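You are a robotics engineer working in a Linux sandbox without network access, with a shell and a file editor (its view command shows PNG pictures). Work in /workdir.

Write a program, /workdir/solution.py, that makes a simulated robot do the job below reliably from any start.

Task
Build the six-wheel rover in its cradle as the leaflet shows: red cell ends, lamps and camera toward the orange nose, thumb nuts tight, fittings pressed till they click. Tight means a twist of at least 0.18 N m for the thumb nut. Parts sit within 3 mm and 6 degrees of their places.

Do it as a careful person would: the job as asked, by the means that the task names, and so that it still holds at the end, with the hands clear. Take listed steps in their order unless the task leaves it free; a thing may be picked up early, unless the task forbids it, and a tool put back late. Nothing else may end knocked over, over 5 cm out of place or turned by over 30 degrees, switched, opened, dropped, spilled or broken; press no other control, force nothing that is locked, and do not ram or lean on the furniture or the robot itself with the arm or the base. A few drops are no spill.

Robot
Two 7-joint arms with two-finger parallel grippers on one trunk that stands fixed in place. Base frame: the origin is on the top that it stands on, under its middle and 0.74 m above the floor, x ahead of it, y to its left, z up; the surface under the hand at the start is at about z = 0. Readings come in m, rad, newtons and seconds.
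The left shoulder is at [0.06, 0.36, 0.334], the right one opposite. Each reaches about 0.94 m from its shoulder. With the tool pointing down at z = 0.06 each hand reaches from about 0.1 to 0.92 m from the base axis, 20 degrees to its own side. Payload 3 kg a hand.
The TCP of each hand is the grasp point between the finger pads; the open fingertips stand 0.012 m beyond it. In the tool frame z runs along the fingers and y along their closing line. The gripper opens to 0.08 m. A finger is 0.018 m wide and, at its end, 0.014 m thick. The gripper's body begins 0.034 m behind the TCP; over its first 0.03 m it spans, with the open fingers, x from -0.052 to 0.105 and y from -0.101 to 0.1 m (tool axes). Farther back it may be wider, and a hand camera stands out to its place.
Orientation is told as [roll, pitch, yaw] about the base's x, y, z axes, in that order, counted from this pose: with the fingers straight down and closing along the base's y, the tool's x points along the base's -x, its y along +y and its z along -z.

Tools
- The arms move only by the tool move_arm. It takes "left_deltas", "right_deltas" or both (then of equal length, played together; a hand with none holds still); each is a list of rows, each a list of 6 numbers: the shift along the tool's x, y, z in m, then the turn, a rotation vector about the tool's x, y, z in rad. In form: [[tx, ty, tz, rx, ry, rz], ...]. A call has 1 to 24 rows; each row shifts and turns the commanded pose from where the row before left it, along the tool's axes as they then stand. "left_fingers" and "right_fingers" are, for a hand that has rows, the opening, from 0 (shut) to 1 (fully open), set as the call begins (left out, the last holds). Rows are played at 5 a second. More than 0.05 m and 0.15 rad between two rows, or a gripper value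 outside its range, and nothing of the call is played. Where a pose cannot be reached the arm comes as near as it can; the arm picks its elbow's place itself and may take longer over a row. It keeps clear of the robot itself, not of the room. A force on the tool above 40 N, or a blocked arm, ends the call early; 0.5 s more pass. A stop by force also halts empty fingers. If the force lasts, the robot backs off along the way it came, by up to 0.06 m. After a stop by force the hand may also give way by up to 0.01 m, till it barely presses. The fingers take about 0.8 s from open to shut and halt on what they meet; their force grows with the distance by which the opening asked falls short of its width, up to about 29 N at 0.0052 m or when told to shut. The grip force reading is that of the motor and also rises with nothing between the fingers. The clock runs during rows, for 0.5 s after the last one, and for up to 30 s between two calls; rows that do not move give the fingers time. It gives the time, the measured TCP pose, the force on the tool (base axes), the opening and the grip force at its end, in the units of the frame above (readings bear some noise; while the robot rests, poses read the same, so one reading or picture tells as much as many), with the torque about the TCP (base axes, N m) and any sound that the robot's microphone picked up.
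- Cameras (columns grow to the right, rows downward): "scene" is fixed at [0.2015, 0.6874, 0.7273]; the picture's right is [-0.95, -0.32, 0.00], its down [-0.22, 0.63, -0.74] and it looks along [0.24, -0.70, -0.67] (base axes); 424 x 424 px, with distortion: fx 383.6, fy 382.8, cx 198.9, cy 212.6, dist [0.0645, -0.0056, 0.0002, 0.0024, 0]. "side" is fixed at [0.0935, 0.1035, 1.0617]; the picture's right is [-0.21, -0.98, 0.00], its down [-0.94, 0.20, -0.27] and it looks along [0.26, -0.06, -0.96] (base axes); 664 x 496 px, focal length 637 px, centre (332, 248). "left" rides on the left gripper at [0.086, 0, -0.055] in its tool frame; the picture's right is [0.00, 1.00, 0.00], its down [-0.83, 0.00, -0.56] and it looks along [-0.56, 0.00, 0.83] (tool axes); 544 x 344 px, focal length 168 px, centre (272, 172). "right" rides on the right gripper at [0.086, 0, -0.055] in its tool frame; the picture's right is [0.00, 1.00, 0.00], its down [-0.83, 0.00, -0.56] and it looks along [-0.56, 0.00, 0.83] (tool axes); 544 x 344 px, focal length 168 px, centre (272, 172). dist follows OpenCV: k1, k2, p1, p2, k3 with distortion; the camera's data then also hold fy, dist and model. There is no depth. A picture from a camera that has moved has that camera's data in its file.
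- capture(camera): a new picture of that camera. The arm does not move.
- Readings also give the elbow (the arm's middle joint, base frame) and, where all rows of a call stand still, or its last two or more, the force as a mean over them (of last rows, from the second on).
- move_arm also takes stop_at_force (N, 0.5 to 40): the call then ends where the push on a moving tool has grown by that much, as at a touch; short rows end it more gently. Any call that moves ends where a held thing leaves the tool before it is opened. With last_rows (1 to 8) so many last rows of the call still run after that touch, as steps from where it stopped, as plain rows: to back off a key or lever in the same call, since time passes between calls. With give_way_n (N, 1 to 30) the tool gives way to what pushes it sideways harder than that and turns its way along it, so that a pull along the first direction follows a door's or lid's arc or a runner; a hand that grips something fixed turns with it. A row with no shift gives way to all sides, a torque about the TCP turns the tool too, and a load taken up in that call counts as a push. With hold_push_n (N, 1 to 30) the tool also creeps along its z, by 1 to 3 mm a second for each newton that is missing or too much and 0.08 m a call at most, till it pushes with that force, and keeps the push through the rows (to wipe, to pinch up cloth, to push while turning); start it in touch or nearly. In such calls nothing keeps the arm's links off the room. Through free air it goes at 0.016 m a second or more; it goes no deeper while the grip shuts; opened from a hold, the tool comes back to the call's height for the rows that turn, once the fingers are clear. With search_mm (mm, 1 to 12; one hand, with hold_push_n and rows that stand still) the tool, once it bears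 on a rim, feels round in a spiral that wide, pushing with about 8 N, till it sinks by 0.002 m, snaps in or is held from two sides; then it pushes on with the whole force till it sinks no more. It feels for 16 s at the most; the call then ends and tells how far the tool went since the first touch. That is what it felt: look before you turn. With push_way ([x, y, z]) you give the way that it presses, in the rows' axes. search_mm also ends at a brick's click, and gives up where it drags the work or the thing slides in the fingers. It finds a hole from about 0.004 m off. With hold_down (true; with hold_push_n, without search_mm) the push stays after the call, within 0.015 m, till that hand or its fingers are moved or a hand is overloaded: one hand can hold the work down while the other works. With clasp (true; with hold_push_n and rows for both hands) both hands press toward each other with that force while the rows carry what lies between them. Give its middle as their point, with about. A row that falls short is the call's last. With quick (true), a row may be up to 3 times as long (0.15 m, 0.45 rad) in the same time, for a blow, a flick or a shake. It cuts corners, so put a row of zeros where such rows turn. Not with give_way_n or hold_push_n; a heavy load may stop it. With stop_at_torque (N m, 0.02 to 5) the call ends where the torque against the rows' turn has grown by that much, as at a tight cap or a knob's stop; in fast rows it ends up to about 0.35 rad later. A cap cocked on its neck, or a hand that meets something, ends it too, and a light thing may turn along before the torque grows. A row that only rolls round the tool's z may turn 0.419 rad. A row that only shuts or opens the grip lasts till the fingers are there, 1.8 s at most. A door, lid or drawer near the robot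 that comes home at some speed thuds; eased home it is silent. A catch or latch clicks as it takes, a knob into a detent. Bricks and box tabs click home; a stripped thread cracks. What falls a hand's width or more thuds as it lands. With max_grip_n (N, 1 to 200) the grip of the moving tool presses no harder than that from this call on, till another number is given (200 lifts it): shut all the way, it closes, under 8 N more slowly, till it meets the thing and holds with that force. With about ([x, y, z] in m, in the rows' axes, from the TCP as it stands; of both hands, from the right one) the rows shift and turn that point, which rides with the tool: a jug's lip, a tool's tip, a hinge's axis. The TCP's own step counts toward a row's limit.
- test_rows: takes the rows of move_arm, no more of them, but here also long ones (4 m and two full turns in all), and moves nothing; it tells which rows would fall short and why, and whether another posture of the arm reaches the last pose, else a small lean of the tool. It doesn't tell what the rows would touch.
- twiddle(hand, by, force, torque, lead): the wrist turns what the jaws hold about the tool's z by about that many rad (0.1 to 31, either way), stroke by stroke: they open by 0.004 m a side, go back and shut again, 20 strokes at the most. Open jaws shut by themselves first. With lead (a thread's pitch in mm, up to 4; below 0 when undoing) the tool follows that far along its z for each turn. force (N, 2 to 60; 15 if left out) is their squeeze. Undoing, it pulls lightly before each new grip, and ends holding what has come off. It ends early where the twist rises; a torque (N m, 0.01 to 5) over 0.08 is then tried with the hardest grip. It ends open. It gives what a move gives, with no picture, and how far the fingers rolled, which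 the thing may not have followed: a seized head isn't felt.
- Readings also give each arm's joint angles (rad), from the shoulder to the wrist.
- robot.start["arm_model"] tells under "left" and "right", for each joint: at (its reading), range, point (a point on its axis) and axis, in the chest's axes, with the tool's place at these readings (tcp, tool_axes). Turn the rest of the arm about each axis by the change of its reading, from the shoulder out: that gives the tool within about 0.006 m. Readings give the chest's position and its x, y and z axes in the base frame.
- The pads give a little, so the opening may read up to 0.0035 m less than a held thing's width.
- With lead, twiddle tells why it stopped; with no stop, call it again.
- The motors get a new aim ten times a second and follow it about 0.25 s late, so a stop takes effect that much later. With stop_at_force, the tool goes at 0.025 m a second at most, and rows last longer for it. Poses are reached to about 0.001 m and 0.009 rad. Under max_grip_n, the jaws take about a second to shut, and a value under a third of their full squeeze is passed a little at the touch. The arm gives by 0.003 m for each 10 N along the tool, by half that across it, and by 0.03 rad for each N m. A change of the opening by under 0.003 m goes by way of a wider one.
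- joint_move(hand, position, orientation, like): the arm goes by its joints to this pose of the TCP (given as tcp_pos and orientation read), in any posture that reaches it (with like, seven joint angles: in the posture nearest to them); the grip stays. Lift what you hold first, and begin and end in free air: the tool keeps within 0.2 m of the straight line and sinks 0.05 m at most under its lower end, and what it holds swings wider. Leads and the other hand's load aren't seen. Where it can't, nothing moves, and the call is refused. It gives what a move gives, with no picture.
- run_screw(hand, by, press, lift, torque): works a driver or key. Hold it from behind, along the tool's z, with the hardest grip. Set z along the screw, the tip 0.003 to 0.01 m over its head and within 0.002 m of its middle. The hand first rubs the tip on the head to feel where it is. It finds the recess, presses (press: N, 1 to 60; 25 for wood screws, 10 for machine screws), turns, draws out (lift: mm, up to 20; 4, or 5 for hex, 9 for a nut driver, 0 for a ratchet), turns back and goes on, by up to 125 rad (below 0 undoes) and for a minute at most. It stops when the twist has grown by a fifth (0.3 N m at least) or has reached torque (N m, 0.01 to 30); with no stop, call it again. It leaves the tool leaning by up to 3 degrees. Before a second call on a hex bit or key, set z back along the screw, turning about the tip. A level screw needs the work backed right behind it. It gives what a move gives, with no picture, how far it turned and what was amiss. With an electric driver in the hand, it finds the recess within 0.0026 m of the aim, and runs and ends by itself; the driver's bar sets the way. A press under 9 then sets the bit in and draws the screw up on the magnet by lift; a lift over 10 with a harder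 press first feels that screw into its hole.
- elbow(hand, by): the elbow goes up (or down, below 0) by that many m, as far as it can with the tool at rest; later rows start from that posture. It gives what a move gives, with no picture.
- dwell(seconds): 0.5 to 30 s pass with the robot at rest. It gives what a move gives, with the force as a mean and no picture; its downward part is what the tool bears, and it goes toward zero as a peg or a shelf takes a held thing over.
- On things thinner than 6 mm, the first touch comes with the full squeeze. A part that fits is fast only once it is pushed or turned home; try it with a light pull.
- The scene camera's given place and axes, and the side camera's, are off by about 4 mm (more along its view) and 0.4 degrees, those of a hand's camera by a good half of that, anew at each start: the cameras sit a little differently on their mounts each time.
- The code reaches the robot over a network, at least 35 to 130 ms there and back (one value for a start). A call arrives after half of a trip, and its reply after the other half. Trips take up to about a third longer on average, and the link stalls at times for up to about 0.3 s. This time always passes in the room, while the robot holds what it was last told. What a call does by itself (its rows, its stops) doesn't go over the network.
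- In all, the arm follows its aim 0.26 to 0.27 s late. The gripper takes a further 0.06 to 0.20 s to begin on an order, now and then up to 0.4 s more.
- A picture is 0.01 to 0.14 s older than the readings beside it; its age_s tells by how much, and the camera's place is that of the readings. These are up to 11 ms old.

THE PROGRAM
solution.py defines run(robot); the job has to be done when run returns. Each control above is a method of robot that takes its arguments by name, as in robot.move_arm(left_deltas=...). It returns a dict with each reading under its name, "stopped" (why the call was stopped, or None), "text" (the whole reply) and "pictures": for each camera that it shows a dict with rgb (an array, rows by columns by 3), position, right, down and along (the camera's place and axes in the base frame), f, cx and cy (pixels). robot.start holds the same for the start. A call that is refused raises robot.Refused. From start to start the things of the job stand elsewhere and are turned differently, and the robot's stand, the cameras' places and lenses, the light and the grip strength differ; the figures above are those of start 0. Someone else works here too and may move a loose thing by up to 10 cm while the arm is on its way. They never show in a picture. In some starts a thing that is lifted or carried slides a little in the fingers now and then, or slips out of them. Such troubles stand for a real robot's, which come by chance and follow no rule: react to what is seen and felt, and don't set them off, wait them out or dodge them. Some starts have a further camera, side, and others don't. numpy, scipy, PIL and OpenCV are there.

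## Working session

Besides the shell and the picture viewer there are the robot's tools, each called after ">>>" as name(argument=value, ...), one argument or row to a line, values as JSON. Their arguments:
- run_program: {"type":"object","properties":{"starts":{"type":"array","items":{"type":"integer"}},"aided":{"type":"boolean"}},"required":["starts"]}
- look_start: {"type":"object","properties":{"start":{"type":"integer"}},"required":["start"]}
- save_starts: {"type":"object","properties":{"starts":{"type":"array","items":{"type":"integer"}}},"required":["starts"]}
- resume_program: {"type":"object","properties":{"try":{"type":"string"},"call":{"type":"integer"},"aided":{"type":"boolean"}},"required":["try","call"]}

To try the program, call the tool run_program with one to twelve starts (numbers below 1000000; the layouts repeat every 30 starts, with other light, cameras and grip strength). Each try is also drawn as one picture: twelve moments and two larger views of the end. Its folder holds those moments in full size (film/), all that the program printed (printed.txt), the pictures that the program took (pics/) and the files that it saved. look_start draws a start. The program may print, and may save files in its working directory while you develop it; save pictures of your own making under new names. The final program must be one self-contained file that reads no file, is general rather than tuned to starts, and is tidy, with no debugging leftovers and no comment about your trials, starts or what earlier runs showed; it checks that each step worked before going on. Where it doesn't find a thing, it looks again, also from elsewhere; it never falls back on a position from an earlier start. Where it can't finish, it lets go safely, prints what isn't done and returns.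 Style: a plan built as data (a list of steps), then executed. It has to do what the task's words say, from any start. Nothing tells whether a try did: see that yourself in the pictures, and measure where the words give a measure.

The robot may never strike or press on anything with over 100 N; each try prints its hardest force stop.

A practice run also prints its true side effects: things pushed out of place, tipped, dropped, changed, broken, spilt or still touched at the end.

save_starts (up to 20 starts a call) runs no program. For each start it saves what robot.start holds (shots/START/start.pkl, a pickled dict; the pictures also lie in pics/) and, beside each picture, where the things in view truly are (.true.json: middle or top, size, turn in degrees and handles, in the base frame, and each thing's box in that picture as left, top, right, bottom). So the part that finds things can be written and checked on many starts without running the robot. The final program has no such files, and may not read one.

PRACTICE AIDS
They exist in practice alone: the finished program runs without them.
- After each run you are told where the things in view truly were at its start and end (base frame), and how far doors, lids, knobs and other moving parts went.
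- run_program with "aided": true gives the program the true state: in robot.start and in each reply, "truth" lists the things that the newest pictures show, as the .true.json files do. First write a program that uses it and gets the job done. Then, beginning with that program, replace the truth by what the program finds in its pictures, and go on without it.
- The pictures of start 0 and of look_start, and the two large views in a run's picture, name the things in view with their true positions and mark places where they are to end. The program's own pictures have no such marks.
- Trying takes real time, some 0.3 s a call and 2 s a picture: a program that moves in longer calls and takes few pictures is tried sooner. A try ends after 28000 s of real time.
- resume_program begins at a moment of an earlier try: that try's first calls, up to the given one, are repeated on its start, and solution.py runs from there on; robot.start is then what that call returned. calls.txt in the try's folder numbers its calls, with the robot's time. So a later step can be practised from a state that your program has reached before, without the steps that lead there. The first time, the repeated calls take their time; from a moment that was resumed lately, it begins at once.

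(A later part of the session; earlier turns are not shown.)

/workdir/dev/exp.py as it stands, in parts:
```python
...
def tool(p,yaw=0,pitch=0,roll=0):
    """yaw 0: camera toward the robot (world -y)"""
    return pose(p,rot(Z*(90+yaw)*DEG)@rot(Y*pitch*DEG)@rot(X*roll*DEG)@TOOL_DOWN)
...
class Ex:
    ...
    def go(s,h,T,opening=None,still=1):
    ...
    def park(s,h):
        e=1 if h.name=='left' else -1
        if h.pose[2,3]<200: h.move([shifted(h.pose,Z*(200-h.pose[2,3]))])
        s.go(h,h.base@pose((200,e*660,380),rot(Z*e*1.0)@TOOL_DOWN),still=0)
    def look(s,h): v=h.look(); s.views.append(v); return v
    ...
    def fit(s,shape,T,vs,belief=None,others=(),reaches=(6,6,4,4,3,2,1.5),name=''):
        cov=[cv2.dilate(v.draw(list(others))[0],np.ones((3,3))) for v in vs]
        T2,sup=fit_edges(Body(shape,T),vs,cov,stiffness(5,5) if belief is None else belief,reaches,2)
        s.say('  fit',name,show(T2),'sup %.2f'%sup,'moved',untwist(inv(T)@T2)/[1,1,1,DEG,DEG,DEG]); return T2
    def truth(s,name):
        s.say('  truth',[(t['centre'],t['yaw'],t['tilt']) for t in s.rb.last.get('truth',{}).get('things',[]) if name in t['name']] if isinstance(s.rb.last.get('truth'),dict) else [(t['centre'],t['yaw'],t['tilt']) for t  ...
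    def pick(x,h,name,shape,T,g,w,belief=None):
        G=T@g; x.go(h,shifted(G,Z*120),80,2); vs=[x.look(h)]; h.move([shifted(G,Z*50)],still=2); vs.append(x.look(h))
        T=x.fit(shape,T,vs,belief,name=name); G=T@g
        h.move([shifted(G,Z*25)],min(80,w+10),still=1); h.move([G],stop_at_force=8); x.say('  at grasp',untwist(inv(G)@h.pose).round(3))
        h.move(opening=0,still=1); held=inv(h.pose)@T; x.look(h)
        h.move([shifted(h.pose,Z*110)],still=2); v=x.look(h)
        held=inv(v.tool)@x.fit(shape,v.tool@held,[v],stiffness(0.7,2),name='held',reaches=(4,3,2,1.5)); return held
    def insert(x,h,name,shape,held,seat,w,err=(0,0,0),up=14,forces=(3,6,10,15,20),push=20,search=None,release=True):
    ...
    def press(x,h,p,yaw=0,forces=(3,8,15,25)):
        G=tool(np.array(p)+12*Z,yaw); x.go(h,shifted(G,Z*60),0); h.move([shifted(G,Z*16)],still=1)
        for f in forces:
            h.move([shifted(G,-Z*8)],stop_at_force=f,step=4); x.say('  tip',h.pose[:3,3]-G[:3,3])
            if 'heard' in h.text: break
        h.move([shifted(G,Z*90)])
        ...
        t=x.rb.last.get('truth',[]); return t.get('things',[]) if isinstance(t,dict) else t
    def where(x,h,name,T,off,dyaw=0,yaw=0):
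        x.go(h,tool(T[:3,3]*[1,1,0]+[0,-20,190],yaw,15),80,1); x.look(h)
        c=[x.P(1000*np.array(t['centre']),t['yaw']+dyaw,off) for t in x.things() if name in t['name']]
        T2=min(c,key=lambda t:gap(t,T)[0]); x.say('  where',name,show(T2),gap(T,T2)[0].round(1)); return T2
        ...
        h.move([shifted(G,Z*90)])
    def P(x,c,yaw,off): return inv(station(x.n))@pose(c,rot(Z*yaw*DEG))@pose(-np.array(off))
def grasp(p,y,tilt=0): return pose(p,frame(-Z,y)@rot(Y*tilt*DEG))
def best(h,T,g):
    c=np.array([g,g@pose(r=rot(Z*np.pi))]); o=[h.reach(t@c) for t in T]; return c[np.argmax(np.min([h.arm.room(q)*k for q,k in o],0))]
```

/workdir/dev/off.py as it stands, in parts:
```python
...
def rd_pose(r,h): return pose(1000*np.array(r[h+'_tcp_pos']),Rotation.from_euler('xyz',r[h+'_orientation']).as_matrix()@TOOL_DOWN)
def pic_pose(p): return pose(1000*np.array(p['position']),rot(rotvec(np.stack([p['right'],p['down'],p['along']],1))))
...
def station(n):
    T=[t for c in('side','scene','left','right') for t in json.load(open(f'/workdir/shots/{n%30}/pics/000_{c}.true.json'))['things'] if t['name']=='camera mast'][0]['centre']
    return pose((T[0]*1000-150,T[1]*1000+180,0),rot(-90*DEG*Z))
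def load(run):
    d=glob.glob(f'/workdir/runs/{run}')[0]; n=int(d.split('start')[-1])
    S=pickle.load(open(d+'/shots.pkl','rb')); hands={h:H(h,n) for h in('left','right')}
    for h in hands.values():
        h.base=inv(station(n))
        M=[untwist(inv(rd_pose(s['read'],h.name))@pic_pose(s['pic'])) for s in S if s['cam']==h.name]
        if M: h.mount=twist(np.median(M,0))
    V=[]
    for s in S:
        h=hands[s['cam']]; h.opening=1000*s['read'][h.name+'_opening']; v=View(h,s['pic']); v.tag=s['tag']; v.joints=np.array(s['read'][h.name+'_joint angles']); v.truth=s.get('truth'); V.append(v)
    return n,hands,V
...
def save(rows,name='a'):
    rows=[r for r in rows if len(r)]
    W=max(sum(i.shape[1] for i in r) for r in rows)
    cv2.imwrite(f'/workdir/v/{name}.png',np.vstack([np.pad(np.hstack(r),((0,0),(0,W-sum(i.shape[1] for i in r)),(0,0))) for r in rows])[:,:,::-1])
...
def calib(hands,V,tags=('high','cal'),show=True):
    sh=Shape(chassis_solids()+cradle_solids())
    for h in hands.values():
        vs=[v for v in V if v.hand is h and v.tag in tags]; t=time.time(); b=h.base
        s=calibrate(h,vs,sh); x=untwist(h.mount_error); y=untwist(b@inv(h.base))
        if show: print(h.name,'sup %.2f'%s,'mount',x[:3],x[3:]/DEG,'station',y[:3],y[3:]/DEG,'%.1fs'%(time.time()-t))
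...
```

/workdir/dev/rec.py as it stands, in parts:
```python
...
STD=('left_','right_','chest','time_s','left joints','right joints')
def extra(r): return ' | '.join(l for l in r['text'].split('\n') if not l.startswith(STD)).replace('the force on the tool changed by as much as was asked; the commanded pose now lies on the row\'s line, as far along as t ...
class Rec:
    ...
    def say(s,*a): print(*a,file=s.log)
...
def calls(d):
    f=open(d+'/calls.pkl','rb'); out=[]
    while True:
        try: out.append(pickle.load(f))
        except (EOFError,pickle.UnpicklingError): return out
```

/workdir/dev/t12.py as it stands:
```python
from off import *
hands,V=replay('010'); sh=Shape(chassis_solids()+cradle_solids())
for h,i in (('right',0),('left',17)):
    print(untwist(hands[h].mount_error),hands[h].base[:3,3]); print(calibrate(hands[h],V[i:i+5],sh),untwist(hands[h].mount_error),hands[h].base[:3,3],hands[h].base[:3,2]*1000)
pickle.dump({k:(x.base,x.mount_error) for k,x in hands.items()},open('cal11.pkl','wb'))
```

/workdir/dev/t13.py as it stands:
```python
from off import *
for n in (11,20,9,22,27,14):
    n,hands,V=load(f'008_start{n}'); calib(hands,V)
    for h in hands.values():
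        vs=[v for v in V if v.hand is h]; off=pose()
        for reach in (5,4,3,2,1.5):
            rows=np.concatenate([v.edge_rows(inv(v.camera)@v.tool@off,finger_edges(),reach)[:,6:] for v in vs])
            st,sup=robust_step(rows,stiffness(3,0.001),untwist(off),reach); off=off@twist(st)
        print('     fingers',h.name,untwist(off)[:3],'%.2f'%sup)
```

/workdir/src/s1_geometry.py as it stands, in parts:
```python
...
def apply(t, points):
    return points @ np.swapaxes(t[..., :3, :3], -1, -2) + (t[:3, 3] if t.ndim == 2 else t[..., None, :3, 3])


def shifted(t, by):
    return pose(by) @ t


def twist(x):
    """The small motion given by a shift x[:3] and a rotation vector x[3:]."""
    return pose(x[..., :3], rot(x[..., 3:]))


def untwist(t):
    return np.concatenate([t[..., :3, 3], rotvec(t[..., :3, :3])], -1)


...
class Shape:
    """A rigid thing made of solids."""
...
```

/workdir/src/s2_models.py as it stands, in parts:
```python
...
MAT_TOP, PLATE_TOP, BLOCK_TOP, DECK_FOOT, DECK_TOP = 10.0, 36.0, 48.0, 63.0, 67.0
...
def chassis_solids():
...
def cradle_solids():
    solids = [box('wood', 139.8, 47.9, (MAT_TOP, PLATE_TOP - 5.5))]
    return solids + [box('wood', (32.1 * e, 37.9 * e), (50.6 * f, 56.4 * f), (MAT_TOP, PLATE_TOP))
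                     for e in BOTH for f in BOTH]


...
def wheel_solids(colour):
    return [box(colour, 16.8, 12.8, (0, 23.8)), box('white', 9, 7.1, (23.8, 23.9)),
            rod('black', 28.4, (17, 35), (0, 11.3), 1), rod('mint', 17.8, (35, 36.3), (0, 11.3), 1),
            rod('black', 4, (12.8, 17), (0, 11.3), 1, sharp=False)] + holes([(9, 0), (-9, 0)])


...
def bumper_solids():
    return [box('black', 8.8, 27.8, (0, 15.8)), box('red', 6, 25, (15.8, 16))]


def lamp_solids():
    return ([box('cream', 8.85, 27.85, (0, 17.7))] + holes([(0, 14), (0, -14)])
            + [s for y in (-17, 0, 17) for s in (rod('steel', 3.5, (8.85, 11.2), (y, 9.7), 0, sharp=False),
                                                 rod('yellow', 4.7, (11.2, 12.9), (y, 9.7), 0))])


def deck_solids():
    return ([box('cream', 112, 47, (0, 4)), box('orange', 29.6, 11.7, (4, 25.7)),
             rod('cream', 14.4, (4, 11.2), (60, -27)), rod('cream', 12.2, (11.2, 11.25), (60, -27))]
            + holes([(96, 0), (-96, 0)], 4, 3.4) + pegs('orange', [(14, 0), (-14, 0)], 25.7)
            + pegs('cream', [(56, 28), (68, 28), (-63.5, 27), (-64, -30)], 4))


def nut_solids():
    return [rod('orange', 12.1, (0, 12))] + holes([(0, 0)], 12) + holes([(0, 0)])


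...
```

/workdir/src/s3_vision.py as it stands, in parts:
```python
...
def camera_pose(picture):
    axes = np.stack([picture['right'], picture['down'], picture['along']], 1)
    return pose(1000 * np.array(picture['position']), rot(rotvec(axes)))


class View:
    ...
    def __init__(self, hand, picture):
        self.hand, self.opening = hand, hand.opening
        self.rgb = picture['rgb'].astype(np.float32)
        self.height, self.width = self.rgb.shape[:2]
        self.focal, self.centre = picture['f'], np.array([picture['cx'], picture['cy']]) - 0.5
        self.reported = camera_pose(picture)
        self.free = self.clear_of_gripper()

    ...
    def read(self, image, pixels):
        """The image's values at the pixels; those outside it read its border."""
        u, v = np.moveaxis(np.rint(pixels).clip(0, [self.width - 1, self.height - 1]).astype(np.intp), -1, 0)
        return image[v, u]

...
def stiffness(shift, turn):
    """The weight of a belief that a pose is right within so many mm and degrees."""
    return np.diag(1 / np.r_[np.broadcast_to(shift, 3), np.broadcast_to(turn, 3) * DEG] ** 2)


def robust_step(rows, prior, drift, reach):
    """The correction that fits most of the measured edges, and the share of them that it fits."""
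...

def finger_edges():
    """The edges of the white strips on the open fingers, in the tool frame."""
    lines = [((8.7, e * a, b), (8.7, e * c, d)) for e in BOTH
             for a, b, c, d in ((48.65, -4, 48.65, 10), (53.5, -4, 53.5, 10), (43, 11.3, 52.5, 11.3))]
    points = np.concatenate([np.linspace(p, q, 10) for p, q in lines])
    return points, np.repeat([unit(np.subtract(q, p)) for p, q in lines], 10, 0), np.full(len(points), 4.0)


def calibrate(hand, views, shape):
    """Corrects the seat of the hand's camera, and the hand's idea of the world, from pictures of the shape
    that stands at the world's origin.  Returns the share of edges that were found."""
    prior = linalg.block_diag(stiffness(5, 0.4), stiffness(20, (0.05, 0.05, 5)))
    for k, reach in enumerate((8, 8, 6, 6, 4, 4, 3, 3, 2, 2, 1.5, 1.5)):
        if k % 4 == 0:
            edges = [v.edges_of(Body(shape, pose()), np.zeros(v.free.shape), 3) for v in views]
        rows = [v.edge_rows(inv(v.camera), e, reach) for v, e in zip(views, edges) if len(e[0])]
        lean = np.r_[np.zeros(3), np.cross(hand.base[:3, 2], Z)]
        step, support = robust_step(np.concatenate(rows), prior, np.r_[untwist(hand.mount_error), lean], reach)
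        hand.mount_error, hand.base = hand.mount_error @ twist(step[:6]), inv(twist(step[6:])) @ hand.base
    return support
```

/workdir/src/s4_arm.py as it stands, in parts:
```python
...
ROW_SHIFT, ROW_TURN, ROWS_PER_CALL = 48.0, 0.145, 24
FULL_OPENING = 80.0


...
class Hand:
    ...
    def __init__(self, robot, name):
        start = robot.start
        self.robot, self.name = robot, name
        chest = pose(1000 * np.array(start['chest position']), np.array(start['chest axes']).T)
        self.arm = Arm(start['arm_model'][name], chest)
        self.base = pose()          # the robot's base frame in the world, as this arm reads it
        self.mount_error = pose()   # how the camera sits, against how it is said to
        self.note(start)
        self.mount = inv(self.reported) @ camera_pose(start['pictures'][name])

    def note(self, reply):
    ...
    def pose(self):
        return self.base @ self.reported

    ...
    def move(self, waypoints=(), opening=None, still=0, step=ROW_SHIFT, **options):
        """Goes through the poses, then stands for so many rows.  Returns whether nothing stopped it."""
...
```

View /workdir/v/a.png

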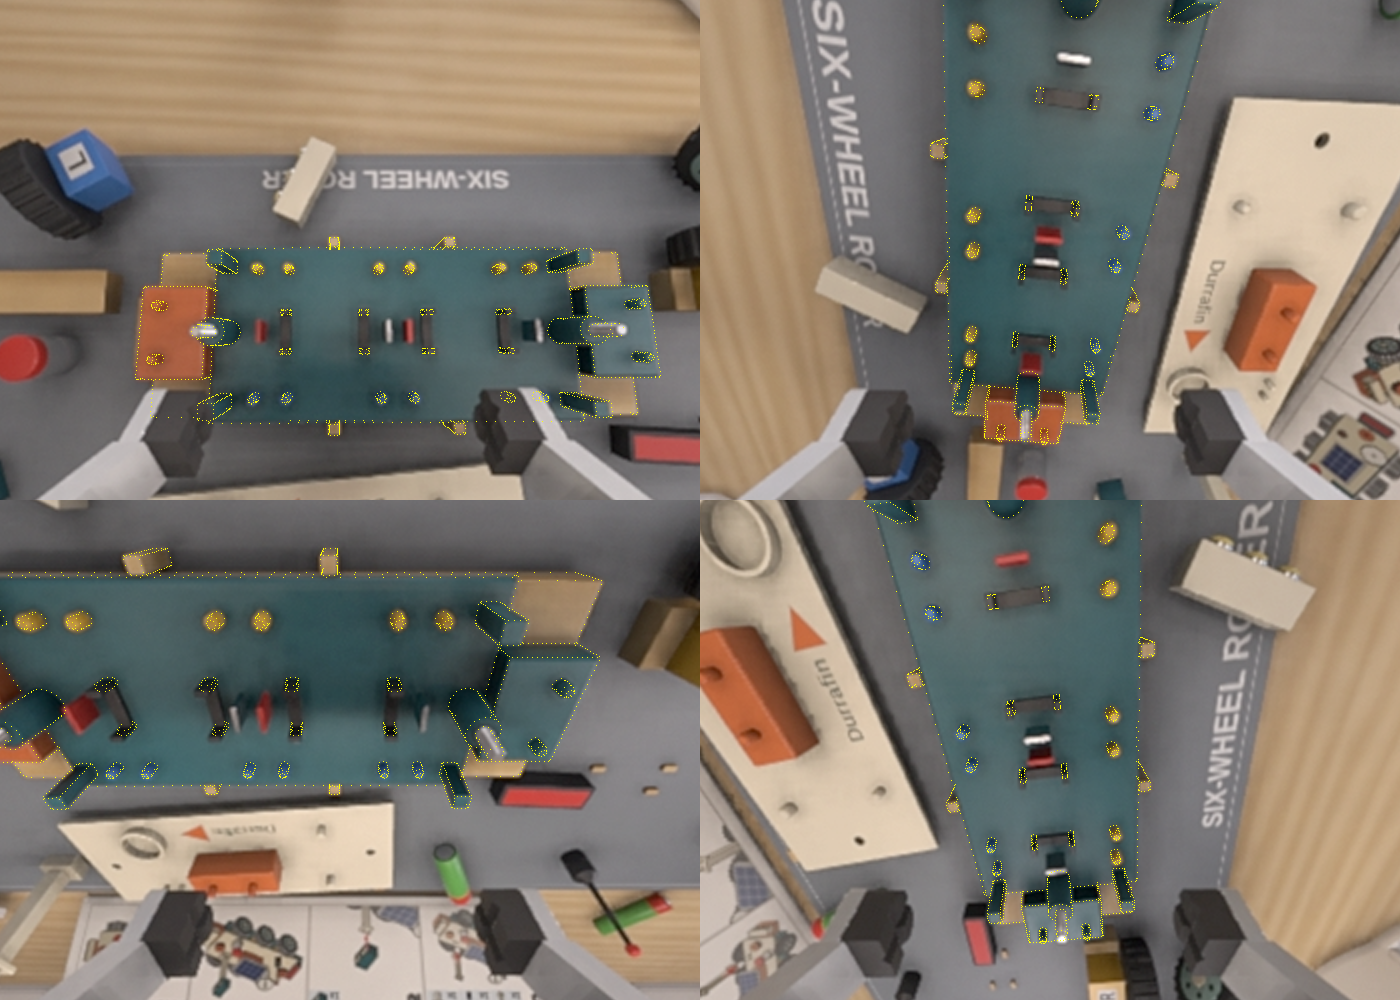

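```bash
cd /workdir/dev; export OMP_NUM_THREADS=1 OPENBLAS_NUM_THREADS=1; cat > t18.py <<'E'
from off import *
from rec import calls
from s4_arm import Arm
S=pickle.load(open('/workdir/runs/008_start11/shots.pkl','rb'))
for s in S[:3]: print([np.array(s['pic'][k]).tolist() for k in('position','right','along')],s['read']['right_tcp_pos'],s['read']['right_orientation'],s['read']['right_joint angles'])
C=calls('/workdir/runs/010_start11'); last=C[0][2]; M0={}
for name,kw,r in C[1:]:
    if name=='capture':
        h=kw['camera']; M=inv(rd_pose(last,h))@pic_pose(r['pictures'][h]); M0.setdefault(h,M)
        print(h,untwist(M)[:3],untwist(inv(M0[h])@M)[3:]/DEG,np.array(last[h+'_tcp_pos'])*1000,np.array(last[h+'_orientation'])/DEG)
    else: last=r
E
python3 t18.py
```

```text
[[0.3498, -0.0496, 0.3871], [-0.0012, 1.0, -0.0019], [0.1012, -0.0017, -0.9949]] [0.4001, -0.0497, 0.3002] [-0.002, 0.496, 0.002] [0.394, 0.014, 0.229, 2.107, 0.279, 1.442, 0.527]
[[0.3538, 0.0201, 0.2315], [0.0028, 1.0, 0.0016], [-0.1529, 0.0021, -0.9882]] [0.3803, 0.0201, 0.1349] [0.004, 0.75, 0.0] [0.67, 0.468, 0.037, 1.967, 0.457, 1.344, 0.454]
[[0.3398, 0.1095, 0.1959], [0.9929, 0.1194, 0.0014], [0.0582, -0.4736, -0.8788]] [0.35, 0.0303, 0.1347] [0.002, 0.101, -1.45] [-0.298, 0.408, 1.138, 2.463, -0.623, 0.515, -3.491]
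right [ 85.25   0.   -52.8 ] [0. 0. 0.] [389.1  51.4 300.1] [ 0.   29.11  0.  ]
right [ 85.09   0.06 -52.59] [0.01 0.01 0.04] [381.1  19.6 135.7] [ 0.4 42.8  0.4]
right [ 85.53  -0.69 -52.85] [0.03 0.07 0.1 ] [349.4  29.4 134.1] [  0.     5.79 -83.08]
right [ 86.63  -0.01 -52.79] [0.05 0.05 0.05] [371.   89.7 134.8] [-0.23 -5.9   0.  ]
right [ 85.54   1.19 -52.72] [ 0.03 -0.04  0.  ] [350.2  70.6 134.9] [ 0.11  6.02 82.91]
right [ 86.3   -0.11 -52.87] [0.1  0.01 0.05] [ 549.7 -349.5  112.9] [ 0.17 -0.11  0.29]
right [ 87.01   0.18 -53.51] [0.07 0.02 0.01] [ 522.  -350.    89.1] [ -0.11 -29.91  -0.29]
right [ 86.83   0.61 -52.7 ] [ 0.03  0.01 -0.06] [ 546.5 -375.5   88.7] [ -0.17 -24.98  60.16]
right [ 86.95  -0.79 -53.19] [-0.02  0.02  0.06] [ 550.5 -322.3   88.5] [ -0.29 -24.81 -70.07]
right [ 85.76   0.2  -52.79] [ 0.06 -0.05  0.03] [ 586.8 -268.2  108.3] [ 0.   24.81  0.  ]
right [ 87.21  -0.84 -53.51] [0.02 0.02 0.06] [ 542.8 -230.7   78.4] [ -0.4  -35.12 -60.1 ]
right [ 86.87   0.89 -53.65] [ 0.12 -0.03  0.03] [ 536.1 -301.5   78.5] [ -0.11 -35.01  50.13]
right [ 85.79   0.24 -52.56] [ 0.11 -0.01  0.01] [ 379.1 -160.3  113.4] [ 0.23 19.88  0.11]
right [ 86.21  -0.76 -53.11] [0.01 0.09 0.09] [ 358.3 -135.3  113.2] [ -0.23 -10.08 -79.81]
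right [ 85.89   0.41 -52.73] [-0.03  0.03  0.04] [268.4  -4.1 107.4] [-0.17 20.34 -0.4 ]
right [ 86.2   -1.31 -53.  ] [-0.02  0.07  0.03] [249.6   5.6 109.8] [ -0.11  -0.4  -80.21]
right [ 85.66   0.74 -52.77] [0.14 0.01 0.04] [248.5 -13.  109.1] [-0.17 -0.11 79.98]
left [ 85.96  -0.51 -53.6 ] [0. 0. 0.] [390.3  49.4 300.5] [-0.11 28.93  0.  ]
left [ 85.96  -0.69 -53.55] [-0.01 -0.01 -0.02] [380.1  81.  134.2] [ 0.23 43.03  0.  ]
left [ 85.37  -0.86 -53.95] [-0.05 -0.   -0.04] [350.   31.2 135.4] [  0.11   6.02 -82.79]
left [ 86.27  -0.57 -54.09] [ 0.   -0.02 -0.1 ] [369.7   9.9 135.3] [-0.11 -5.67 -0.23]
left [ 86.15   0.67 -53.73] [ 0.07 -0.05 -0.07] [350.2  70.  135.2] [-0.4   5.9  82.79]
left [ 86.55  -0.16 -54.03] [-0.05 -0.06 -0.11] [506.6 178.3 142.7] [ 0.23  0.11 23.2 ]
left [ 86.6   -0.15 -54.05] [ 0.05 -0.04 -0.04] [507.9 177.1  74.2] [-0.17 -0.23 23.2 ]
left [ 86.57  -0.05 -54.03] [-0.05 -0.05 -0.07] [508.4 178.2  22.3] [-0.23  0.11 22.4 ]
left [ 86.19  -0.28 -54.2 ] [ 0.08 -0.04 -0.  ] [508.8 177.2 122.9] [-0.34  0.   22.4 ]
left [ 85.2   -0.24 -54.  ] [ 0.02 -0.04 -0.01] [349.9  89.1  81.7] [  0.29   0.   -89.67]
left [ 85.34  -0.78 -53.83] [-0.04  0.01 -0.01] [349.3  90.1  65.1] [  0.    -0.29 -89.78]
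left [ 85.3   -0.83 -53.81] [-0.07  0.01 -0.04] [349.9  89.8  52.2] [  0.52   0.   -90.01]
left [ 85.    -0.95 -53.81] [-0.02  0.06 -0.05] [349.1  90.8  95.7] [  0.29   0.   -90.01]
left [ 85.13   0.68 -54.07] [ 0.06  0.01 -0.09] [587.8 370.4 133.5] [  0.11   0.29 143.87]
left [ 85.71   0.95 -53.97] [ 0.06  0.06 -0.03] [586.5 371.   64.1] [  0.    -0.11 143.93]
left [ 85.33   0.59 -54.14] [ 0.07  0.   -0.04] [586.8 369.3  12.6] [  0.    -0.23 144.39]
left [ 85.36   0.45 -53.94] [ 0.05 -0.01 -0.07] [586.6 369.3 111.5] [  0.    -0.23 144.39]
left [ 85.22  -0.65 -54.  ] [ 0.03 -0.04 -0.03] [350.    9.1  82.3] [  1.32  -0.11 -89.32]
left [ 85.13  -0.77 -53.81] [-0.01  0.04 -0.03] [350.4  10.3  66.3] [  0.86  -0.4  -89.78]
left [ 85.54  -0.72 -53.86] [-0.07 -0.02 -0.09] [350.1   9.7  52.3] [  1.32  -0.29 -89.84]
left [ 85.05  -0.45 -53.87] [-0.06  0.   -0.01] [350.1  11.   94.1] [  1.09  -0.17 -89.78]
```

```bash
cd /workdir/dev; export OMP_NUM_THREADS=1 OPENBLAS_NUM_THREADS=1; cat > t19.py <<'E'
from off import *
from scipy.optimize import least_squares
sh=Shape(chassis_solids()+cradle_solids())
for n in (11,20,9,22,27,14):
    S=pickle.load(open(f'/workdir/runs/008_start{n}/shots.pkl','rb'))
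    n,hands,V=load(f'008_start{n}')
    for h in hands.values():
        P=[(rd_pose(s['read'],h.name),pic_pose(s['pic'])) for s in S if s['cam']==h.name]
        def res(x): return np.concatenate([untwist(inv(twist(x[:6])@a@h.mount@twist(x[6:]))@b)*[1,1,1,200,200,200] for a,b in P])
        r=least_squares(res,np.zeros(12)); print(n,h.name,'B',r.x[:3],r.x[3:6]/DEG,'rms %.2f -> %.2f'%(res(np.zeros(12)).std(),r.fun.std()),(h.mount@twist(r.x[6:]))[:3,3])
    for v,s in zip(V,S): v.reported=rd_pose(s['read'],v.hand.name)@v.hand.mount
    calib(hands,V)
E
python3 t19.py
```

```text
11 left B [-0.5  -0.54 -0.32] [-0.01 -0.01  0.02] rms 0.23 -> 0.13 [ 85.62  -0.04 -54.24]
11 right B [-0.75  0.14 -1.2 ] [ 0.    0.01 -0.02] rms 0.26 -> 0.14 [ 85.59   0.11 -54.17]
left sup 0.75 mount [-1.54  3.59 -1.46] [0.09 0.01 0.12] station [-0.14 -0.1  -0.74] [ 0.    0.02 -0.13] 0.6s
right sup 0.77 mount [-0.21 -1.41  1.91] [0.   0.2  0.08] station [-0.26 -0.16 -1.63] [-0.01  0.01 -0.03] 0.6s
20 left B [ 1.1  -0.56 -0.22] [-0.03  0.04  0.02] rms 0.39 -> 0.13 [ 85.67  -0.03 -54.35]
20 right B [ 0.14 -1.12 -2.37] [-0.02  0.07 -0.02] rms 0.50 -> 0.15 [ 85.75   0.07 -54.97]
left sup 0.80 mount [-0.85 -1.6  -4.06] [-0.3   0.12  0.22] station [-0.05 -0.14 -1.39] [-0.   -0.02 -0.04] 0.6s
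right sup 0.73 mount [ 2.47  1.35 -4.67] [-0.14  0.11  0.06] station [-0.16  0.08 -0.83] [-0.01 -0.02 -0.03] 0.5s
9 left B [ 0.46  1.   -0.9 ] [-0.03 -0.04  0.  ] rms 0.34 -> 0.14 [ 85.64  -0.09 -54.64]
9 right B [ 0.95  0.52 -2.47] [-0.01 -0.04  0.  ] rms 0.49 -> 0.15 [ 85.61  -0.03 -54.7 ]
left sup 0.79 mount [-4.18 -1.22  0.36] [ 0.13 -0.11  0.16] station [-0.1   0.   -0.82] [-0.01  0.01 -0.02] 0.6s
right sup 0.79 mount [-0.96 -0.71 -2.31] [ 0.05  0.17 -0.05] station [-0.09  0.1  -1.01] [-0.    0.   -0.18] 0.6s
22 left B [ 1.03 -0.67 -0.8 ] [-0.02  0.   -0.  ] rms 0.39 -> 0.13 [ 85.69  -0.04 -54.49]
22 right B [ 0.34 -1.31 -2.5 ] [-0.   -0.01  0.01] rms 0.47 -> 0.11 [ 85.75   0.02 -54.6 ]
left sup 0.76 mount [ 0.68 -1.4  -1.32] [-0.14  0.12 -0.22] station [-0.07  0.04 -0.85] [ 0.    0.   -0.04] 0.5s
right sup 0.79 mount [ 0.87 -0.51  0.86] [ 0.23  0.06 -0.03] station [-0.07 -0.17 -1.17] [-0.02  0.01 -0.15] 0.6s
27 left B [-0.73  0.99 -0.75] [0.01 0.01 0.01] rms 0.32 -> 0.13 [ 85.64  -0.09 -54.61]
27 right B [ 0.19  1.29 -2.38] [-0.02  0.    0.  ] rms 0.53 -> 0.12 [ 85.66  -0.19 -54.45]
left sup 0.79 mount [-2.65  1.2  -1.55] [-0.21  0.03  0.22] station [-0.18  0.01 -0.67] [-0.    0.   -0.07] 0.6s
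right sup 0.78 mount [-1.   -0.36 -6.61] [-0.03 -0.09 -0.08] station [-0.22 -0.03 -0.81] [-0.01  0.01 -0.05] 0.6s
14 left B [ 0.03  0.74 -0.38] [0.02 0.05 0.02] rms 0.26 -> 0.13 [ 85.6    0.09 -54.57]
14 right B [ 0.57  0.77 -1.42] [ 0.02  0.04 -0.02] rms 0.42 -> 0.13 [ 85.6    0.04 -54.53]
left sup 0.80 mount [-1.02  0.75 -3.59] [-0.3  -0.33 -0.03] station [-0.2   0.04 -0.88] [-0.01  0.01  0.07] 0.6s
right sup 0.75 mount [-0.6  -0.56  0.86] [ 0.16 -0.36  0.01] station [-0.09 -0.01 -0.89] [-0.01 -0.02 -0.05] 0.6s
```

```bash
cd /workdir; export OMP_NUM_THREADS=1 OPENBLAS_NUM_THREADS=1; python3 - <<'E'
s=open('src/s3_vision.py').read()
s=s.replace("self.reported = camera_pose(picture)","self.reported = shifted(camera_pose(picture), -hand.camera_bias)")
s=s.replace("stiffness(20, (0.05, 0.05, 5))","stiffness((20, 20, 0.001), (0.001, 0.001, 5))")
s=s.replace("""        lean = np.r_[np.zeros(3), np.cross(hand.base[:3, 2], Z)]
        step, support = robust_step(np.concatenate(rows), prior, np.r_[untwist(hand.mount_error), lean], reach)""",
"""        step, support = robust_step(np.concatenate(rows), prior, np.r_[untwist(hand.mount_error), np.zeros(6)], reach)""")
open('src/s3_vision.py','w').write(s)
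s=open('src/s4_arm.py').read()
s=s.replace("""        self.mount = inv(self.reported) @ camera_pose(start['pictures'][name])
""","""        camera = camera_pose(start['pictures'][name])
        self.mount = pose(CAMERA_SEAT, (inv(self.reported) @ camera)[:3, :3])
        self.camera_bias = (camera - self.reported @ self.mount)[:3, 3]
""").replace("FULL_OPENING = 80.0","FULL_OPENING = 80.0\nCAMERA_SEAT = 85.65, 0.0, -54.5")
open('src/s4_arm.py','w').write(s)
s=open('dev/off.py').read()
s=s.replace("        if M: h.mount=twist(np.median(M,0))","""        if M:
            h.mount=pose((85.65,0,-54.5),twist(np.median(M,0))[:3,:3])
            h.camera_bias=np.median([(pic_pose(s['pic'])-rd_pose(s['read'],h.name)@h.mount)[:3,3] for s in S if s['cam']==h.name],0)""")
open('dev/off.py','w').write(s)
E
cd dev; python3 t13.py;  python3 - <<'E'
import pickle
from off import *
c=pickle.load(open('cal11.pkl','rb')); pickle.dump({k:(inv(station(11)),pose()) for k in c},open('cal11.pkl','wb'))
E
python3 t12.py
```

```text
left sup 0.75 mount [-2.03  3.08 -1.6 ] [0.07 0.01 0.15] station [ 0.05  0.08 -0.  ] [ 0.    0.   -0.14] 0.6s
right sup 0.77 mount [-0.38 -1.53  2.19] [0.01 0.28 0.01] station [-0.01  0.05 -0.  ] [-0.   -0.    0.03] 0.6s
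     fingers left [ 1.47 -0.29 -3.66] 0.88
     fingers right [ 1.21 -0.02 -3.19] 0.93
left sup 0.79 mount [-1.31 -0.06 -4.32] [-0.23  0.12  0.26] station [-0.06 -0.14 -0.  ] [-0.    0.   -0.05] 0.5s
right sup 0.72 mount [ 1.25  1.58 -3.13] [-0.17  0.1  -0.12] station [ 0.04 -0.27 -0.  ] [-0.   -0.    0.13] 0.5s
     fingers left [ 1.58 -0.05 -3.52] 0.88
     fingers right [ 1.52 -0.03 -3.4 ] 0.89
left sup 0.79 mount [-3.42 -0.86  0.33] [ 0.07 -0.12  0.34] station [ 0.23  0.1  -0.  ] [-0.   -0.   -0.12] 0.5s
right sup 0.78 mount [-0.64  0.42 -0.87] [ 0.05  0.26 -0.31] station [ 0.08  0.25 -0.  ] [-0.   -0.    0.09] 0.5s
     fingers left [ 1.33 -0.43 -3.47] 0.92
     fingers right [ 1.17 -0.05 -3.4 ] 0.93
left sup 0.76 mount [-0.19 -0.11 -0.94] [-0.06  0.12 -0.18] station [-0.06 -0.05 -0.  ] [-0.    0.   -0.06] 0.5s
right sup 0.79 mount [-0.3   0.11  2.48] [ 0.26  0.11 -0.32] station [ 0.02  0.06 -0.  ] [-0.   -0.    0.15] 0.5s
     fingers left [ 1.16 -0.11 -3.39] 0.91
     fingers right [ 1.14  0.06 -3.29] 0.93
left sup 0.77 mount [-1.93  0.64 -1.54] [-0.23  0.05  0.2 ] station [-0.33  0.04 -0.  ] [-0.   -0.   -0.01] 0.5s
right sup 0.77 mount [ 0.22 -0.13 -5.  ] [-0.02 -0.02 -0.25] station [-0.31  0.06 -0.  ] [-0.   -0.    0.14] 0.5s
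     fingers left [ 1.53 -0.14 -3.46] 0.91
     fingers right [ 1.41  0.26 -3.49] 0.91
left sup 0.80 mount [-0.11  1.31 -3.69] [-0.22 -0.34  0.02] station [-0.39 -0.23 -0.  ] [-0.    0.   -0.04] 0.5s
right sup 0.75 mount [-0.15  0.36  1.93] [ 0.21 -0.28 -0.14] station [-0.22 -0.26 -0.  ] [-0.   -0.    0.07] 0.5s
     fingers left [ 1.5   0.06 -3.41] 0.91
     fingers right [ 1.46  0.17 -3.36] 0.90
[0. 0. 0. 0. 0. 0.] [  50. -350.   -0.]
0.7561310762206834 [-0.41 -1.33  2.26  0.    0.01 -0.  ] [  49.68 -349.95   -0.  ] [   0.01   -0.   1000.  ]
[0. 0. 0. 0. 0. 0.] [  50. -350.   -0.]
0.7582130434344219 [-2.07  3.48 -1.64  0.    0.    0.  ] [  50.58 -350.02    0.  ] [   0.   -0. 1000.]
```

```bash
cd /workdir/dev; export OMP_NUM_THREADS=1 OPENBLAS_NUM_THREADS=1; python3 - <<'E'
from off import *
from rec import calls
C=calls('/workdir/runs/010_start11'); last=C[0][2]; B={'left':[],'right':[]}
for h in B: print(h,'start',pic_pose(last['pictures'][h])[:3,3]-apply(rd_pose(last,h),np.array((85.65,0,-54.5))))
for name,kw,r in C[1:]:
    if name=='capture':
        h=kw['camera']; B[h].append(pic_pose(r['pictures'][h])[:3,3]-apply(rd_pose(last,h),np.array((85.65,0,-54.5))))
    else: last=r
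for h in B: print(h,np.median(B[h],0),np.std(B[h],0))
for n in (11,20,9,22,27,14):
    st=pickle.load(open(f'/workdir/shots/{n}/start.pkl','rb')); _,hands,V=load(f'008_start{n}')
    for h in B: print(n,h,'start',pic_pose(st['pictures'][h])[:3,3]-apply(rd_pose(st,h),np.array((85.65,0,-54.5))),hands[h].camera_bias)
E
```

```text
left start [-0.75 -0.2  -0.4 ]
right start [-0.75  0.1  -1.9 ]
left [-0.74 -0.46 -0.53] [0.18 0.16 0.12]
right [-0.81  0.17 -1.68] [0.22 0.14 0.17]
11 left start [-0.75 -0.2  -0.4 ] [-0.71 -0.38 -0.5 ]
11 right start [-0.75  0.1  -1.9 ] [-0.81  0.08 -1.66]
20 left start [ 1.05 -0.4  -0.9 ] [ 1.13 -0.37 -0.63]
20 right start [ 0.85 -1.3  -2.3 ] [ 0.53 -1.1  -2.21]
9 left start [ 0.35  0.8  -1.  ] [ 0.27  1.15 -0.67]
9 right start [ 1.05  0.6  -2.2 ] [ 0.83  0.59 -2.06]
22 left start [ 1.05 -0.6  -0.5 ] [ 1.08 -0.62 -0.83]
22 right start [ 0.35 -1.2  -2.6 ] [ 0.27 -1.21 -2.35]
27 left start [-0.75  0.8  -0.9 ] [-0.69  0.9  -0.65]
27 right start [ 0.35  1.1  -2.2 ] [ 0.16  1.25 -2.35]
14 left start [ 0.15  1.2  -0.7 ] [ 0.22  0.88 -0.56]
14 right start [ 0.85  0.5  -1.7 ] [ 0.81  0.58 -1.7 ]
```

```bash
cd /workdir; python3 - <<'E'
s=open('src/s3_vision.py').read()
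i=s.index('def finger_edges'); j=s.index('def calibrate'); s=s[:i]+s[j:]
open('src/s3_vision.py','w').write(s)
s=open('dev/exp.py').read()
s=s.replace("x.go(h,tool(T[:3,3]*[1,1,0]+[0,-20,190],yaw,15),80,1); x.look(h)","x.go(h,tool(T[:3,3]*[1,1,0]+[0,0,z],yaw,5),80,1); x.look(h)").replace("dyaw=0,yaw=0):","dyaw=0,yaw=0,z=130):")
s=s.replace("c=[x.P(1000*np.array(t['centre']),t['yaw']+dyaw,off) for","c=[x.P(1000*np.array(t['centre']),t['yaw']+dyaw,off,t['tilt'] if 'wheel' in t['name'] else 0) for")
s=s.replace("def P(x,c,yaw,off): return inv(station(x.n))@pose(c,rot(Z*yaw*DEG))@pose(-np.array(off))","def P(x,c,yaw,off,tilt=0): return inv(station(x.n))@pose(c,rot(Z*yaw*DEG)@rot(X*tilt*DEG))@pose(-np.array(off))")
s=s.replace("        T=x.fit(shape,T,vs,belief,name=name); G=T@g\n","        T=x.fit(shape,T,vs,belief,name=name); G=T@g; assert x.sup>0.5\n").replace("x.say('  fit',name","x.sup=sup; x.say('  fit',name")
s=s.replace("h.move(opening=0,still=1); held=","h.move(opening=0,still=1); assert h.opening>3; held=")
open('dev/exp.py','w').write(s)
s=open('dev/rec.py').read()
s=s.replace("startswith(STD))","startswith(STD+('stops so far',)))")
open('dev/rec.py','w').write(s)
E
cat > solution.py <<'E'
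import sys; sys.path.insert(0,'/workdir/dev')
from exp import *
def run(robot):
    x=Ex(robot,'/workdir/runs/010_start11'); L,R=x.H['left'],x.H['right']; P=x.P
    bumper=Shape(bumper_solids()); T=P((418,214,18),-3,(0,0,8)); T=x.where(L,'bumper',T,(0,0,8),z=90); T=x.where(L,'bumper',T,(0,0,8)); seat=pose((-128,0,BLOCK_TOP)); g=best(L,[T,seat],grasp((0,0,16),X))
    held=x.pick(L,'bumper',bumper,T,g,18); x.insert(L,'bumper',bumper,held,seat,18)
    print('calls',x.rb.n)
    wheel=Shape(wheel_solids('blue'))
    T=P((259,-142,39),-150,(0,11.5,11.3)); T=x.where(L,'blue',T,(0,11.5,11.3)); seat=pose((70,36,PLATE_TOP)); g=best(L,[T,seat],grasp((0,26,39),Y))
    held=x.pick(L,'wheel',wheel,T,g,19); x.insert(L,'blue',wheel,held,seat,19,forces=(3,6),push=0); x.press(L,(70,34,60),yaw=90)
    x.park(L); print('calls',x.rb.n)
    T=P((425,-300,39),107,(0,11.5,11.3)); T=x.where(R,'blue',T,(0,11.5,11.3)); seat=pose((0,36,PLATE_TOP)); g=best(R,[T,seat],grasp((0,0,20),X))
    held=x.pick(R,'wheel',wheel,T,g,34); x.insert(R,'blue',wheel,held,seat,34)
    print('calls',x.rb.n)
    lamp=Shape(lamp_solids()); T=pose((54.2,-97.9,10),rot(-25.4*DEG*Z)); seat=pose((128,0,BLOCK_TOP)); g=best(R,[T,seat],grasp((0,0,17),Y))
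    held=x.pick(R,'lamp',lamp,T,g,56); x.insert(R,'lamp',lamp,held,seat,56,err=(2,2,0),forces=(4,),search=5)
    print('calls',x.rb.n)
    deck=Shape(deck_solids()); T=P((482,14,18),-85,(0,0,0)); seat=pose((0,0,DECK_FOOT)); g=best(R,[T,seat],grasp((0,0,21),Y))
    held=x.pick(R,'deck',deck,T,g,24); x.insert(R,'deck',deck,held,seat,24,up=22,forces=(3,6),push=10)
    x.park(R); print('calls',x.rb.n)
    nut=Shape(nut_solids()); T=P((464,372,17),-13,(0,0,7)); seat=pose((-96,0,DECK_TOP)); g=grasp((0,0,14),-Y)
    T=pose(T[:3,3],rot(90*DEG*Z)); g=best(L,[T,seat],grasp((0,0,14),Y))
    held=x.pick(L,'nut',nut,T,g,25,stiffness(5,(3,3,0.01))); x.insert(L,'nut',nut,held,seat,25,up=18,forces=(3,),push=5,release=False)
    print('calls',x.rb.n)
    for k in range(3):
        L.note(x.rb.twiddle(hand='left',by=15,torque=0.25,lead=1.5,force=15)); x.say(x.rb.last['text']); x.look(L); x.truth('nut')
E
```

```text
(no output)
```

>>> resume_program(
  try="010_start11",
  call=103,
  aided=true,
)

```text
start 11: the program crashed; ended at 168 s after 8 calls; force stops 0; side effects: none; picture: runs/014_start11/film.png
truly, at the start (base frame, m): rover deck middle [0.482, 0.014, 0.036], turned -85.0 degrees; sample canister middle [0.364, -0.159, 0.027], turned -131.0 degrees; green cell middle [0.509, 0.178, 0.019], turned 23.0 degrees; green cell middle [0.588, 0.371, 0.009], turned 144.0 degrees; yellow wheel unit middle [0.313, 0.253, 0.039], turned -90.0 degrees; yellow wheel unit middle [0.258, 0.376, 0.039], turned -103.0 degrees; yellow wheel unit middle [0.233, 0.276, 0.039], turned 49.0 degrees; blue wheel unit middle [0.259, -0.296, 0.039], turned 148.0 degrees; blue wheel unit middle [0.259, -0.142, 0.039], turned -150.0 degrees; blue wheel unit middle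 [0.425, -0.3, 0.039], turned 107.0 degrees; headlamp bar middle [0.252, -0.004, 0.019], turned -115.0 degrees; rear bumper middle [0.418, 0.214, 0.018], turned -3.0 degrees; thumb nut middle [0.464, 0.372, 0.017], turned -13.0 degrees; thumb nut middle [0.351, 0.399, 0.017], turned -7.0 degrees; camera mast middle [0.5, -0.13, 0.055], turned -90.0 degrees; rover camera middle [0.445, -0.204, 0.021], turned -157.0 degrees
truly, at the end (base frame, m): rover deck middle [0.482, 0.014, 0.036], turned -85.0 degrees; sample canister middle [0.364, -0.159, 0.027], turned -131.0 degrees; green cell middle [0.35, 0.09, 0.049], turned -90.0 degrees; green cell middle [0.35, 0.01, 0.049], turned -90.0 degrees; yellow wheel unit middle [0.313, 0.253, 0.039], turned -90.0 degrees; yellow wheel unit middle [0.258, 0.376, 0.039], turned -103.0 degrees; yellow wheel unit middle [0.233, 0.276, 0.039], turned 49.0 degrees; blue wheel unit middle [0.259, -0.296, 0.039], turned 148.0 degrees; blue wheel unit middle [0.259, -0.142, 0.039], turned -150.0 degrees; blue wheel unit middle [0.425, -0.3, 0.039], turned 107.0 degrees; headlamp bar middle [0.252, -0.004, 0.019], turned -115.0 degrees; rear bumper middle [0.481, 0.195, 0.018], turned 15.0 degrees; thumb nut middle [0.351, 0.399, 0.017], turned -7.0 degrees; camera mast middle [0.5, -0.13, 0.055], turned -89.0 degrees; rover camera middle [0.445, -0.204, 0.021], turned -157.0 degrees; radio dish middle [0.553, -0.347, 0.023], turned 90.0 degrees
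Traceback (most recent call last):
  File "solution.py", line 6, in run
    held=x.pick(L,'bumper',bumper,T,g,18); x.insert(L,'bumper',bumper,held,seat,18)
  File "/workdir/dev/exp.py", line 54, in pick
    T=x.fit(shape,T,vs,belief,name=name); G=T@g; assert x.sup>0.5
                                                        ^^^^^
AttributeError: 'Ex' object has no attribute 'sup'
```

```bash
cd /workdir; cat runs/014*/log.txt | grep -v " pic \|go err" | cut -c1-200
```

```text
#1 t=162.1 move_arm left=14 f=1.0 -> [418.8, 213.6, 90.4] F [-0.4, 0.7, -0.2] op 79.4 
  where bumper [-164.   68.   10.] [ 0.  0. 87.] 0.0
#3 t=163.2 move_arm left=2 f=1.0 -> [417.5, 213.2, 130.4] F [-0.1, -0.4, -0.6] op 79.4 
  where bumper [-164.   68.   10.] [ 0.  0. 87.] 0.0
#5 t=166.9 move_arm left=15 f=1.0 -> [419.3, 214.2, 146.1] F [0.0, 0.3, -0.7] op 79.4 
#7 t=168.4 move_arm left=4 -> [417.8, 214.4, 75.7] F [0.1, 0.0, -0.1] op 79.4 
  fit bumper [-164.1   68.9    9.7] [ 1.3 -1.4 89.6] sup 0.25 moved [ 0.91  0.17 -0.3   1.34 -1.36  2.62]
```

```bash
cd /workdir/dev; export OMP_NUM_THREADS=1; python3 - <<'E'
from off import *
from rec import calls
C=calls('/workdir/runs/014_start11'); ims=[]
for name,kw,r in C[1:]:
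    t=r.get('truth'); t=t.get('things') if isinstance(t,dict) else t
    print(name,r.get('time_s'),[x['centre'] for x in t or [] if 'bumper' in x['name']])
    if name=='capture': ims.append(r['pictures']['left']['rgb'][40:300,110:430])
save([ims])
E
```

```text
move_arm 162.1 []
capture None [[0.418, 0.214, 0.018]]
move_arm 163.2 [[0.418, 0.214, 0.018]]
capture None [[0.418, 0.214, 0.018]]
move_arm 166.9 [[0.418, 0.214, 0.018]]
capture None [[0.418, 0.214, 0.018]]
move_arm 168.4 [[0.474, 0.197, 0.018]]
capture None [[0.478, 0.196, 0.018]]
```

View /workdir/v/a.png

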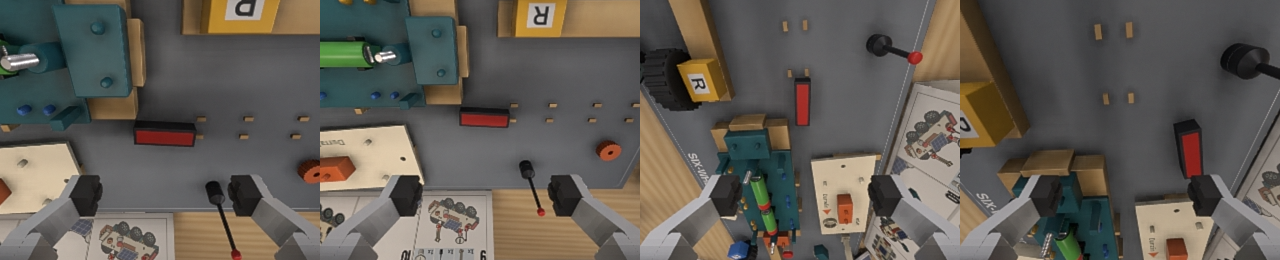

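```bash
cd /workdir; python3 - <<'E'
s=open('dev/exp.py').read()
s=s.replace("s.say('  fit',name","s.sup=sup; s.say('  fit',name")
s=s.replace("G=T@g; assert x.sup>0.5\n","""G=T@g
        if x.sup<0.45:
            assert again; h.move([shifted(h.pose,Z*60)]); return x.pick(h,name,shape,again(T),g,w,belief)
""").replace("def pick(x,h,name,shape,T,g,w,belief=None):","def pick(x,h,name,shape,T,g,w,belief=None,again=None):")
open('dev/exp.py','w').write(s)
s=open('solution.py').read()
s=s.replace(" T=x.where(L,'bumper',T,(0,0,8),z=90); T=x.where(L,'bumper',T,(0,0,8));","").replace("bumper,T,g,18);","bumper,T,g,18,again=lambda T:x.where(L,'bumper',T,(0,0,8)));")
open('solution.py','w').write(s)
E
```

```text
(no output)
```

>>> resume_program(
  try="010_start11",
  call=103,
  aided=true,
)

```text
start 11: the program crashed; ended at 346 s after 145 calls; force stops 1, the hardest at 40 N; side effects: none; picture: runs/015_start11/film.png
truly, at the start (base frame, m): rover deck middle [0.482, 0.014, 0.036], turned -85.0 degrees; sample canister middle [0.364, -0.159, 0.027], turned -131.0 degrees; green cell middle [0.509, 0.178, 0.019], turned 23.0 degrees; green cell middle [0.588, 0.371, 0.009], turned 144.0 degrees; yellow wheel unit middle [0.313, 0.253, 0.039], turned -90.0 degrees; yellow wheel unit middle [0.258, 0.376, 0.039], turned -103.0 degrees; yellow wheel unit middle [0.233, 0.276, 0.039], turned 49.0 degrees; blue wheel unit middle [0.259, -0.296, 0.039], turned 148.0 degrees; blue wheel unit middle [0.259, -0.142, 0.039], turned -150.0 degrees; blue wheel unit middle [0.425, -0.3, 0.039], turned 107.0 degrees; headlamp bar middle [0.252, -0.004, 0.019], turned -115.0 degrees; rear bumper middle [0.418, 0.214, 0.018], turned -3.0 degrees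; thumb nut middle [0.464, 0.372, 0.017], turned -13.0 degrees; thumb nut middle [0.351, 0.399, 0.017], turned -7.0 degrees; camera mast middle [0.5, -0.13, 0.055], turned -90.0 degrees; rover camera middle [0.445, -0.204, 0.021], turned -157.0 degrees
truly, at the end (base frame, m): rover deck middle [0.481, 0.014, 0.036], turned -85.0 degrees; sample canister middle [0.364, -0.16, 0.027], turned -131.0 degrees; green cell middle [0.351, 0.089, 0.049], turned -90.0 degrees; green cell middle [0.351, 0.009, 0.049], turned -90.0 degrees; yellow wheel unit middle [0.314, 0.253, 0.039], turned -90.0 degrees; yellow wheel unit middle [0.259, 0.379, 0.039], turned -103.0 degrees; yellow wheel unit middle [0.236, 0.278, 0.039], turned 49.0 degrees; blue wheel unit middle [0.255, -0.294, 0.039], turned 148.0 degrees; blue wheel unit middle [0.398, -0.021, 0.048], turned -90.0 degrees; blue wheel unit middle [0.398, 0.05, 0.048], turned -90.0 degrees; headlamp bar middle [0.351, -0.079, 0.057], turned -89.0 degrees; rear bumper middle [0.351, 0.177, 0.056], turned -90.0 degrees; thumb nut middle [0.464, 0.372, 0.017], turned -13.0 degrees; thumb nut middle [0.351, 0.398, 0.017], turned -7.0 degrees; camera mast middle [0.5, -0.131, 0.055], turned -89.0 degrees; rover camera middle [0.445, -0.205, 0.021], turned -157.0 degrees
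calls 29
calls 62
calls 91
calls 113
calls 138
Traceback (most recent call last):
  File "solution.py", line 23, in run
    held=x.pick(L,'nut',nut,T,g,25,stiffness(5,(3,3,0.01))); x.insert(L,'nut',nut,held,seat,25,up=18,forces=(3,),push=5,release=False)
  File "/workdir/dev/exp.py", line 58, in pick
    h.move(opening=0,still=1); assert h.opening>3; held=inv(h.pose)@T; x.look(h)
                                      ^^^^^^^^^^^
AssertionError
```

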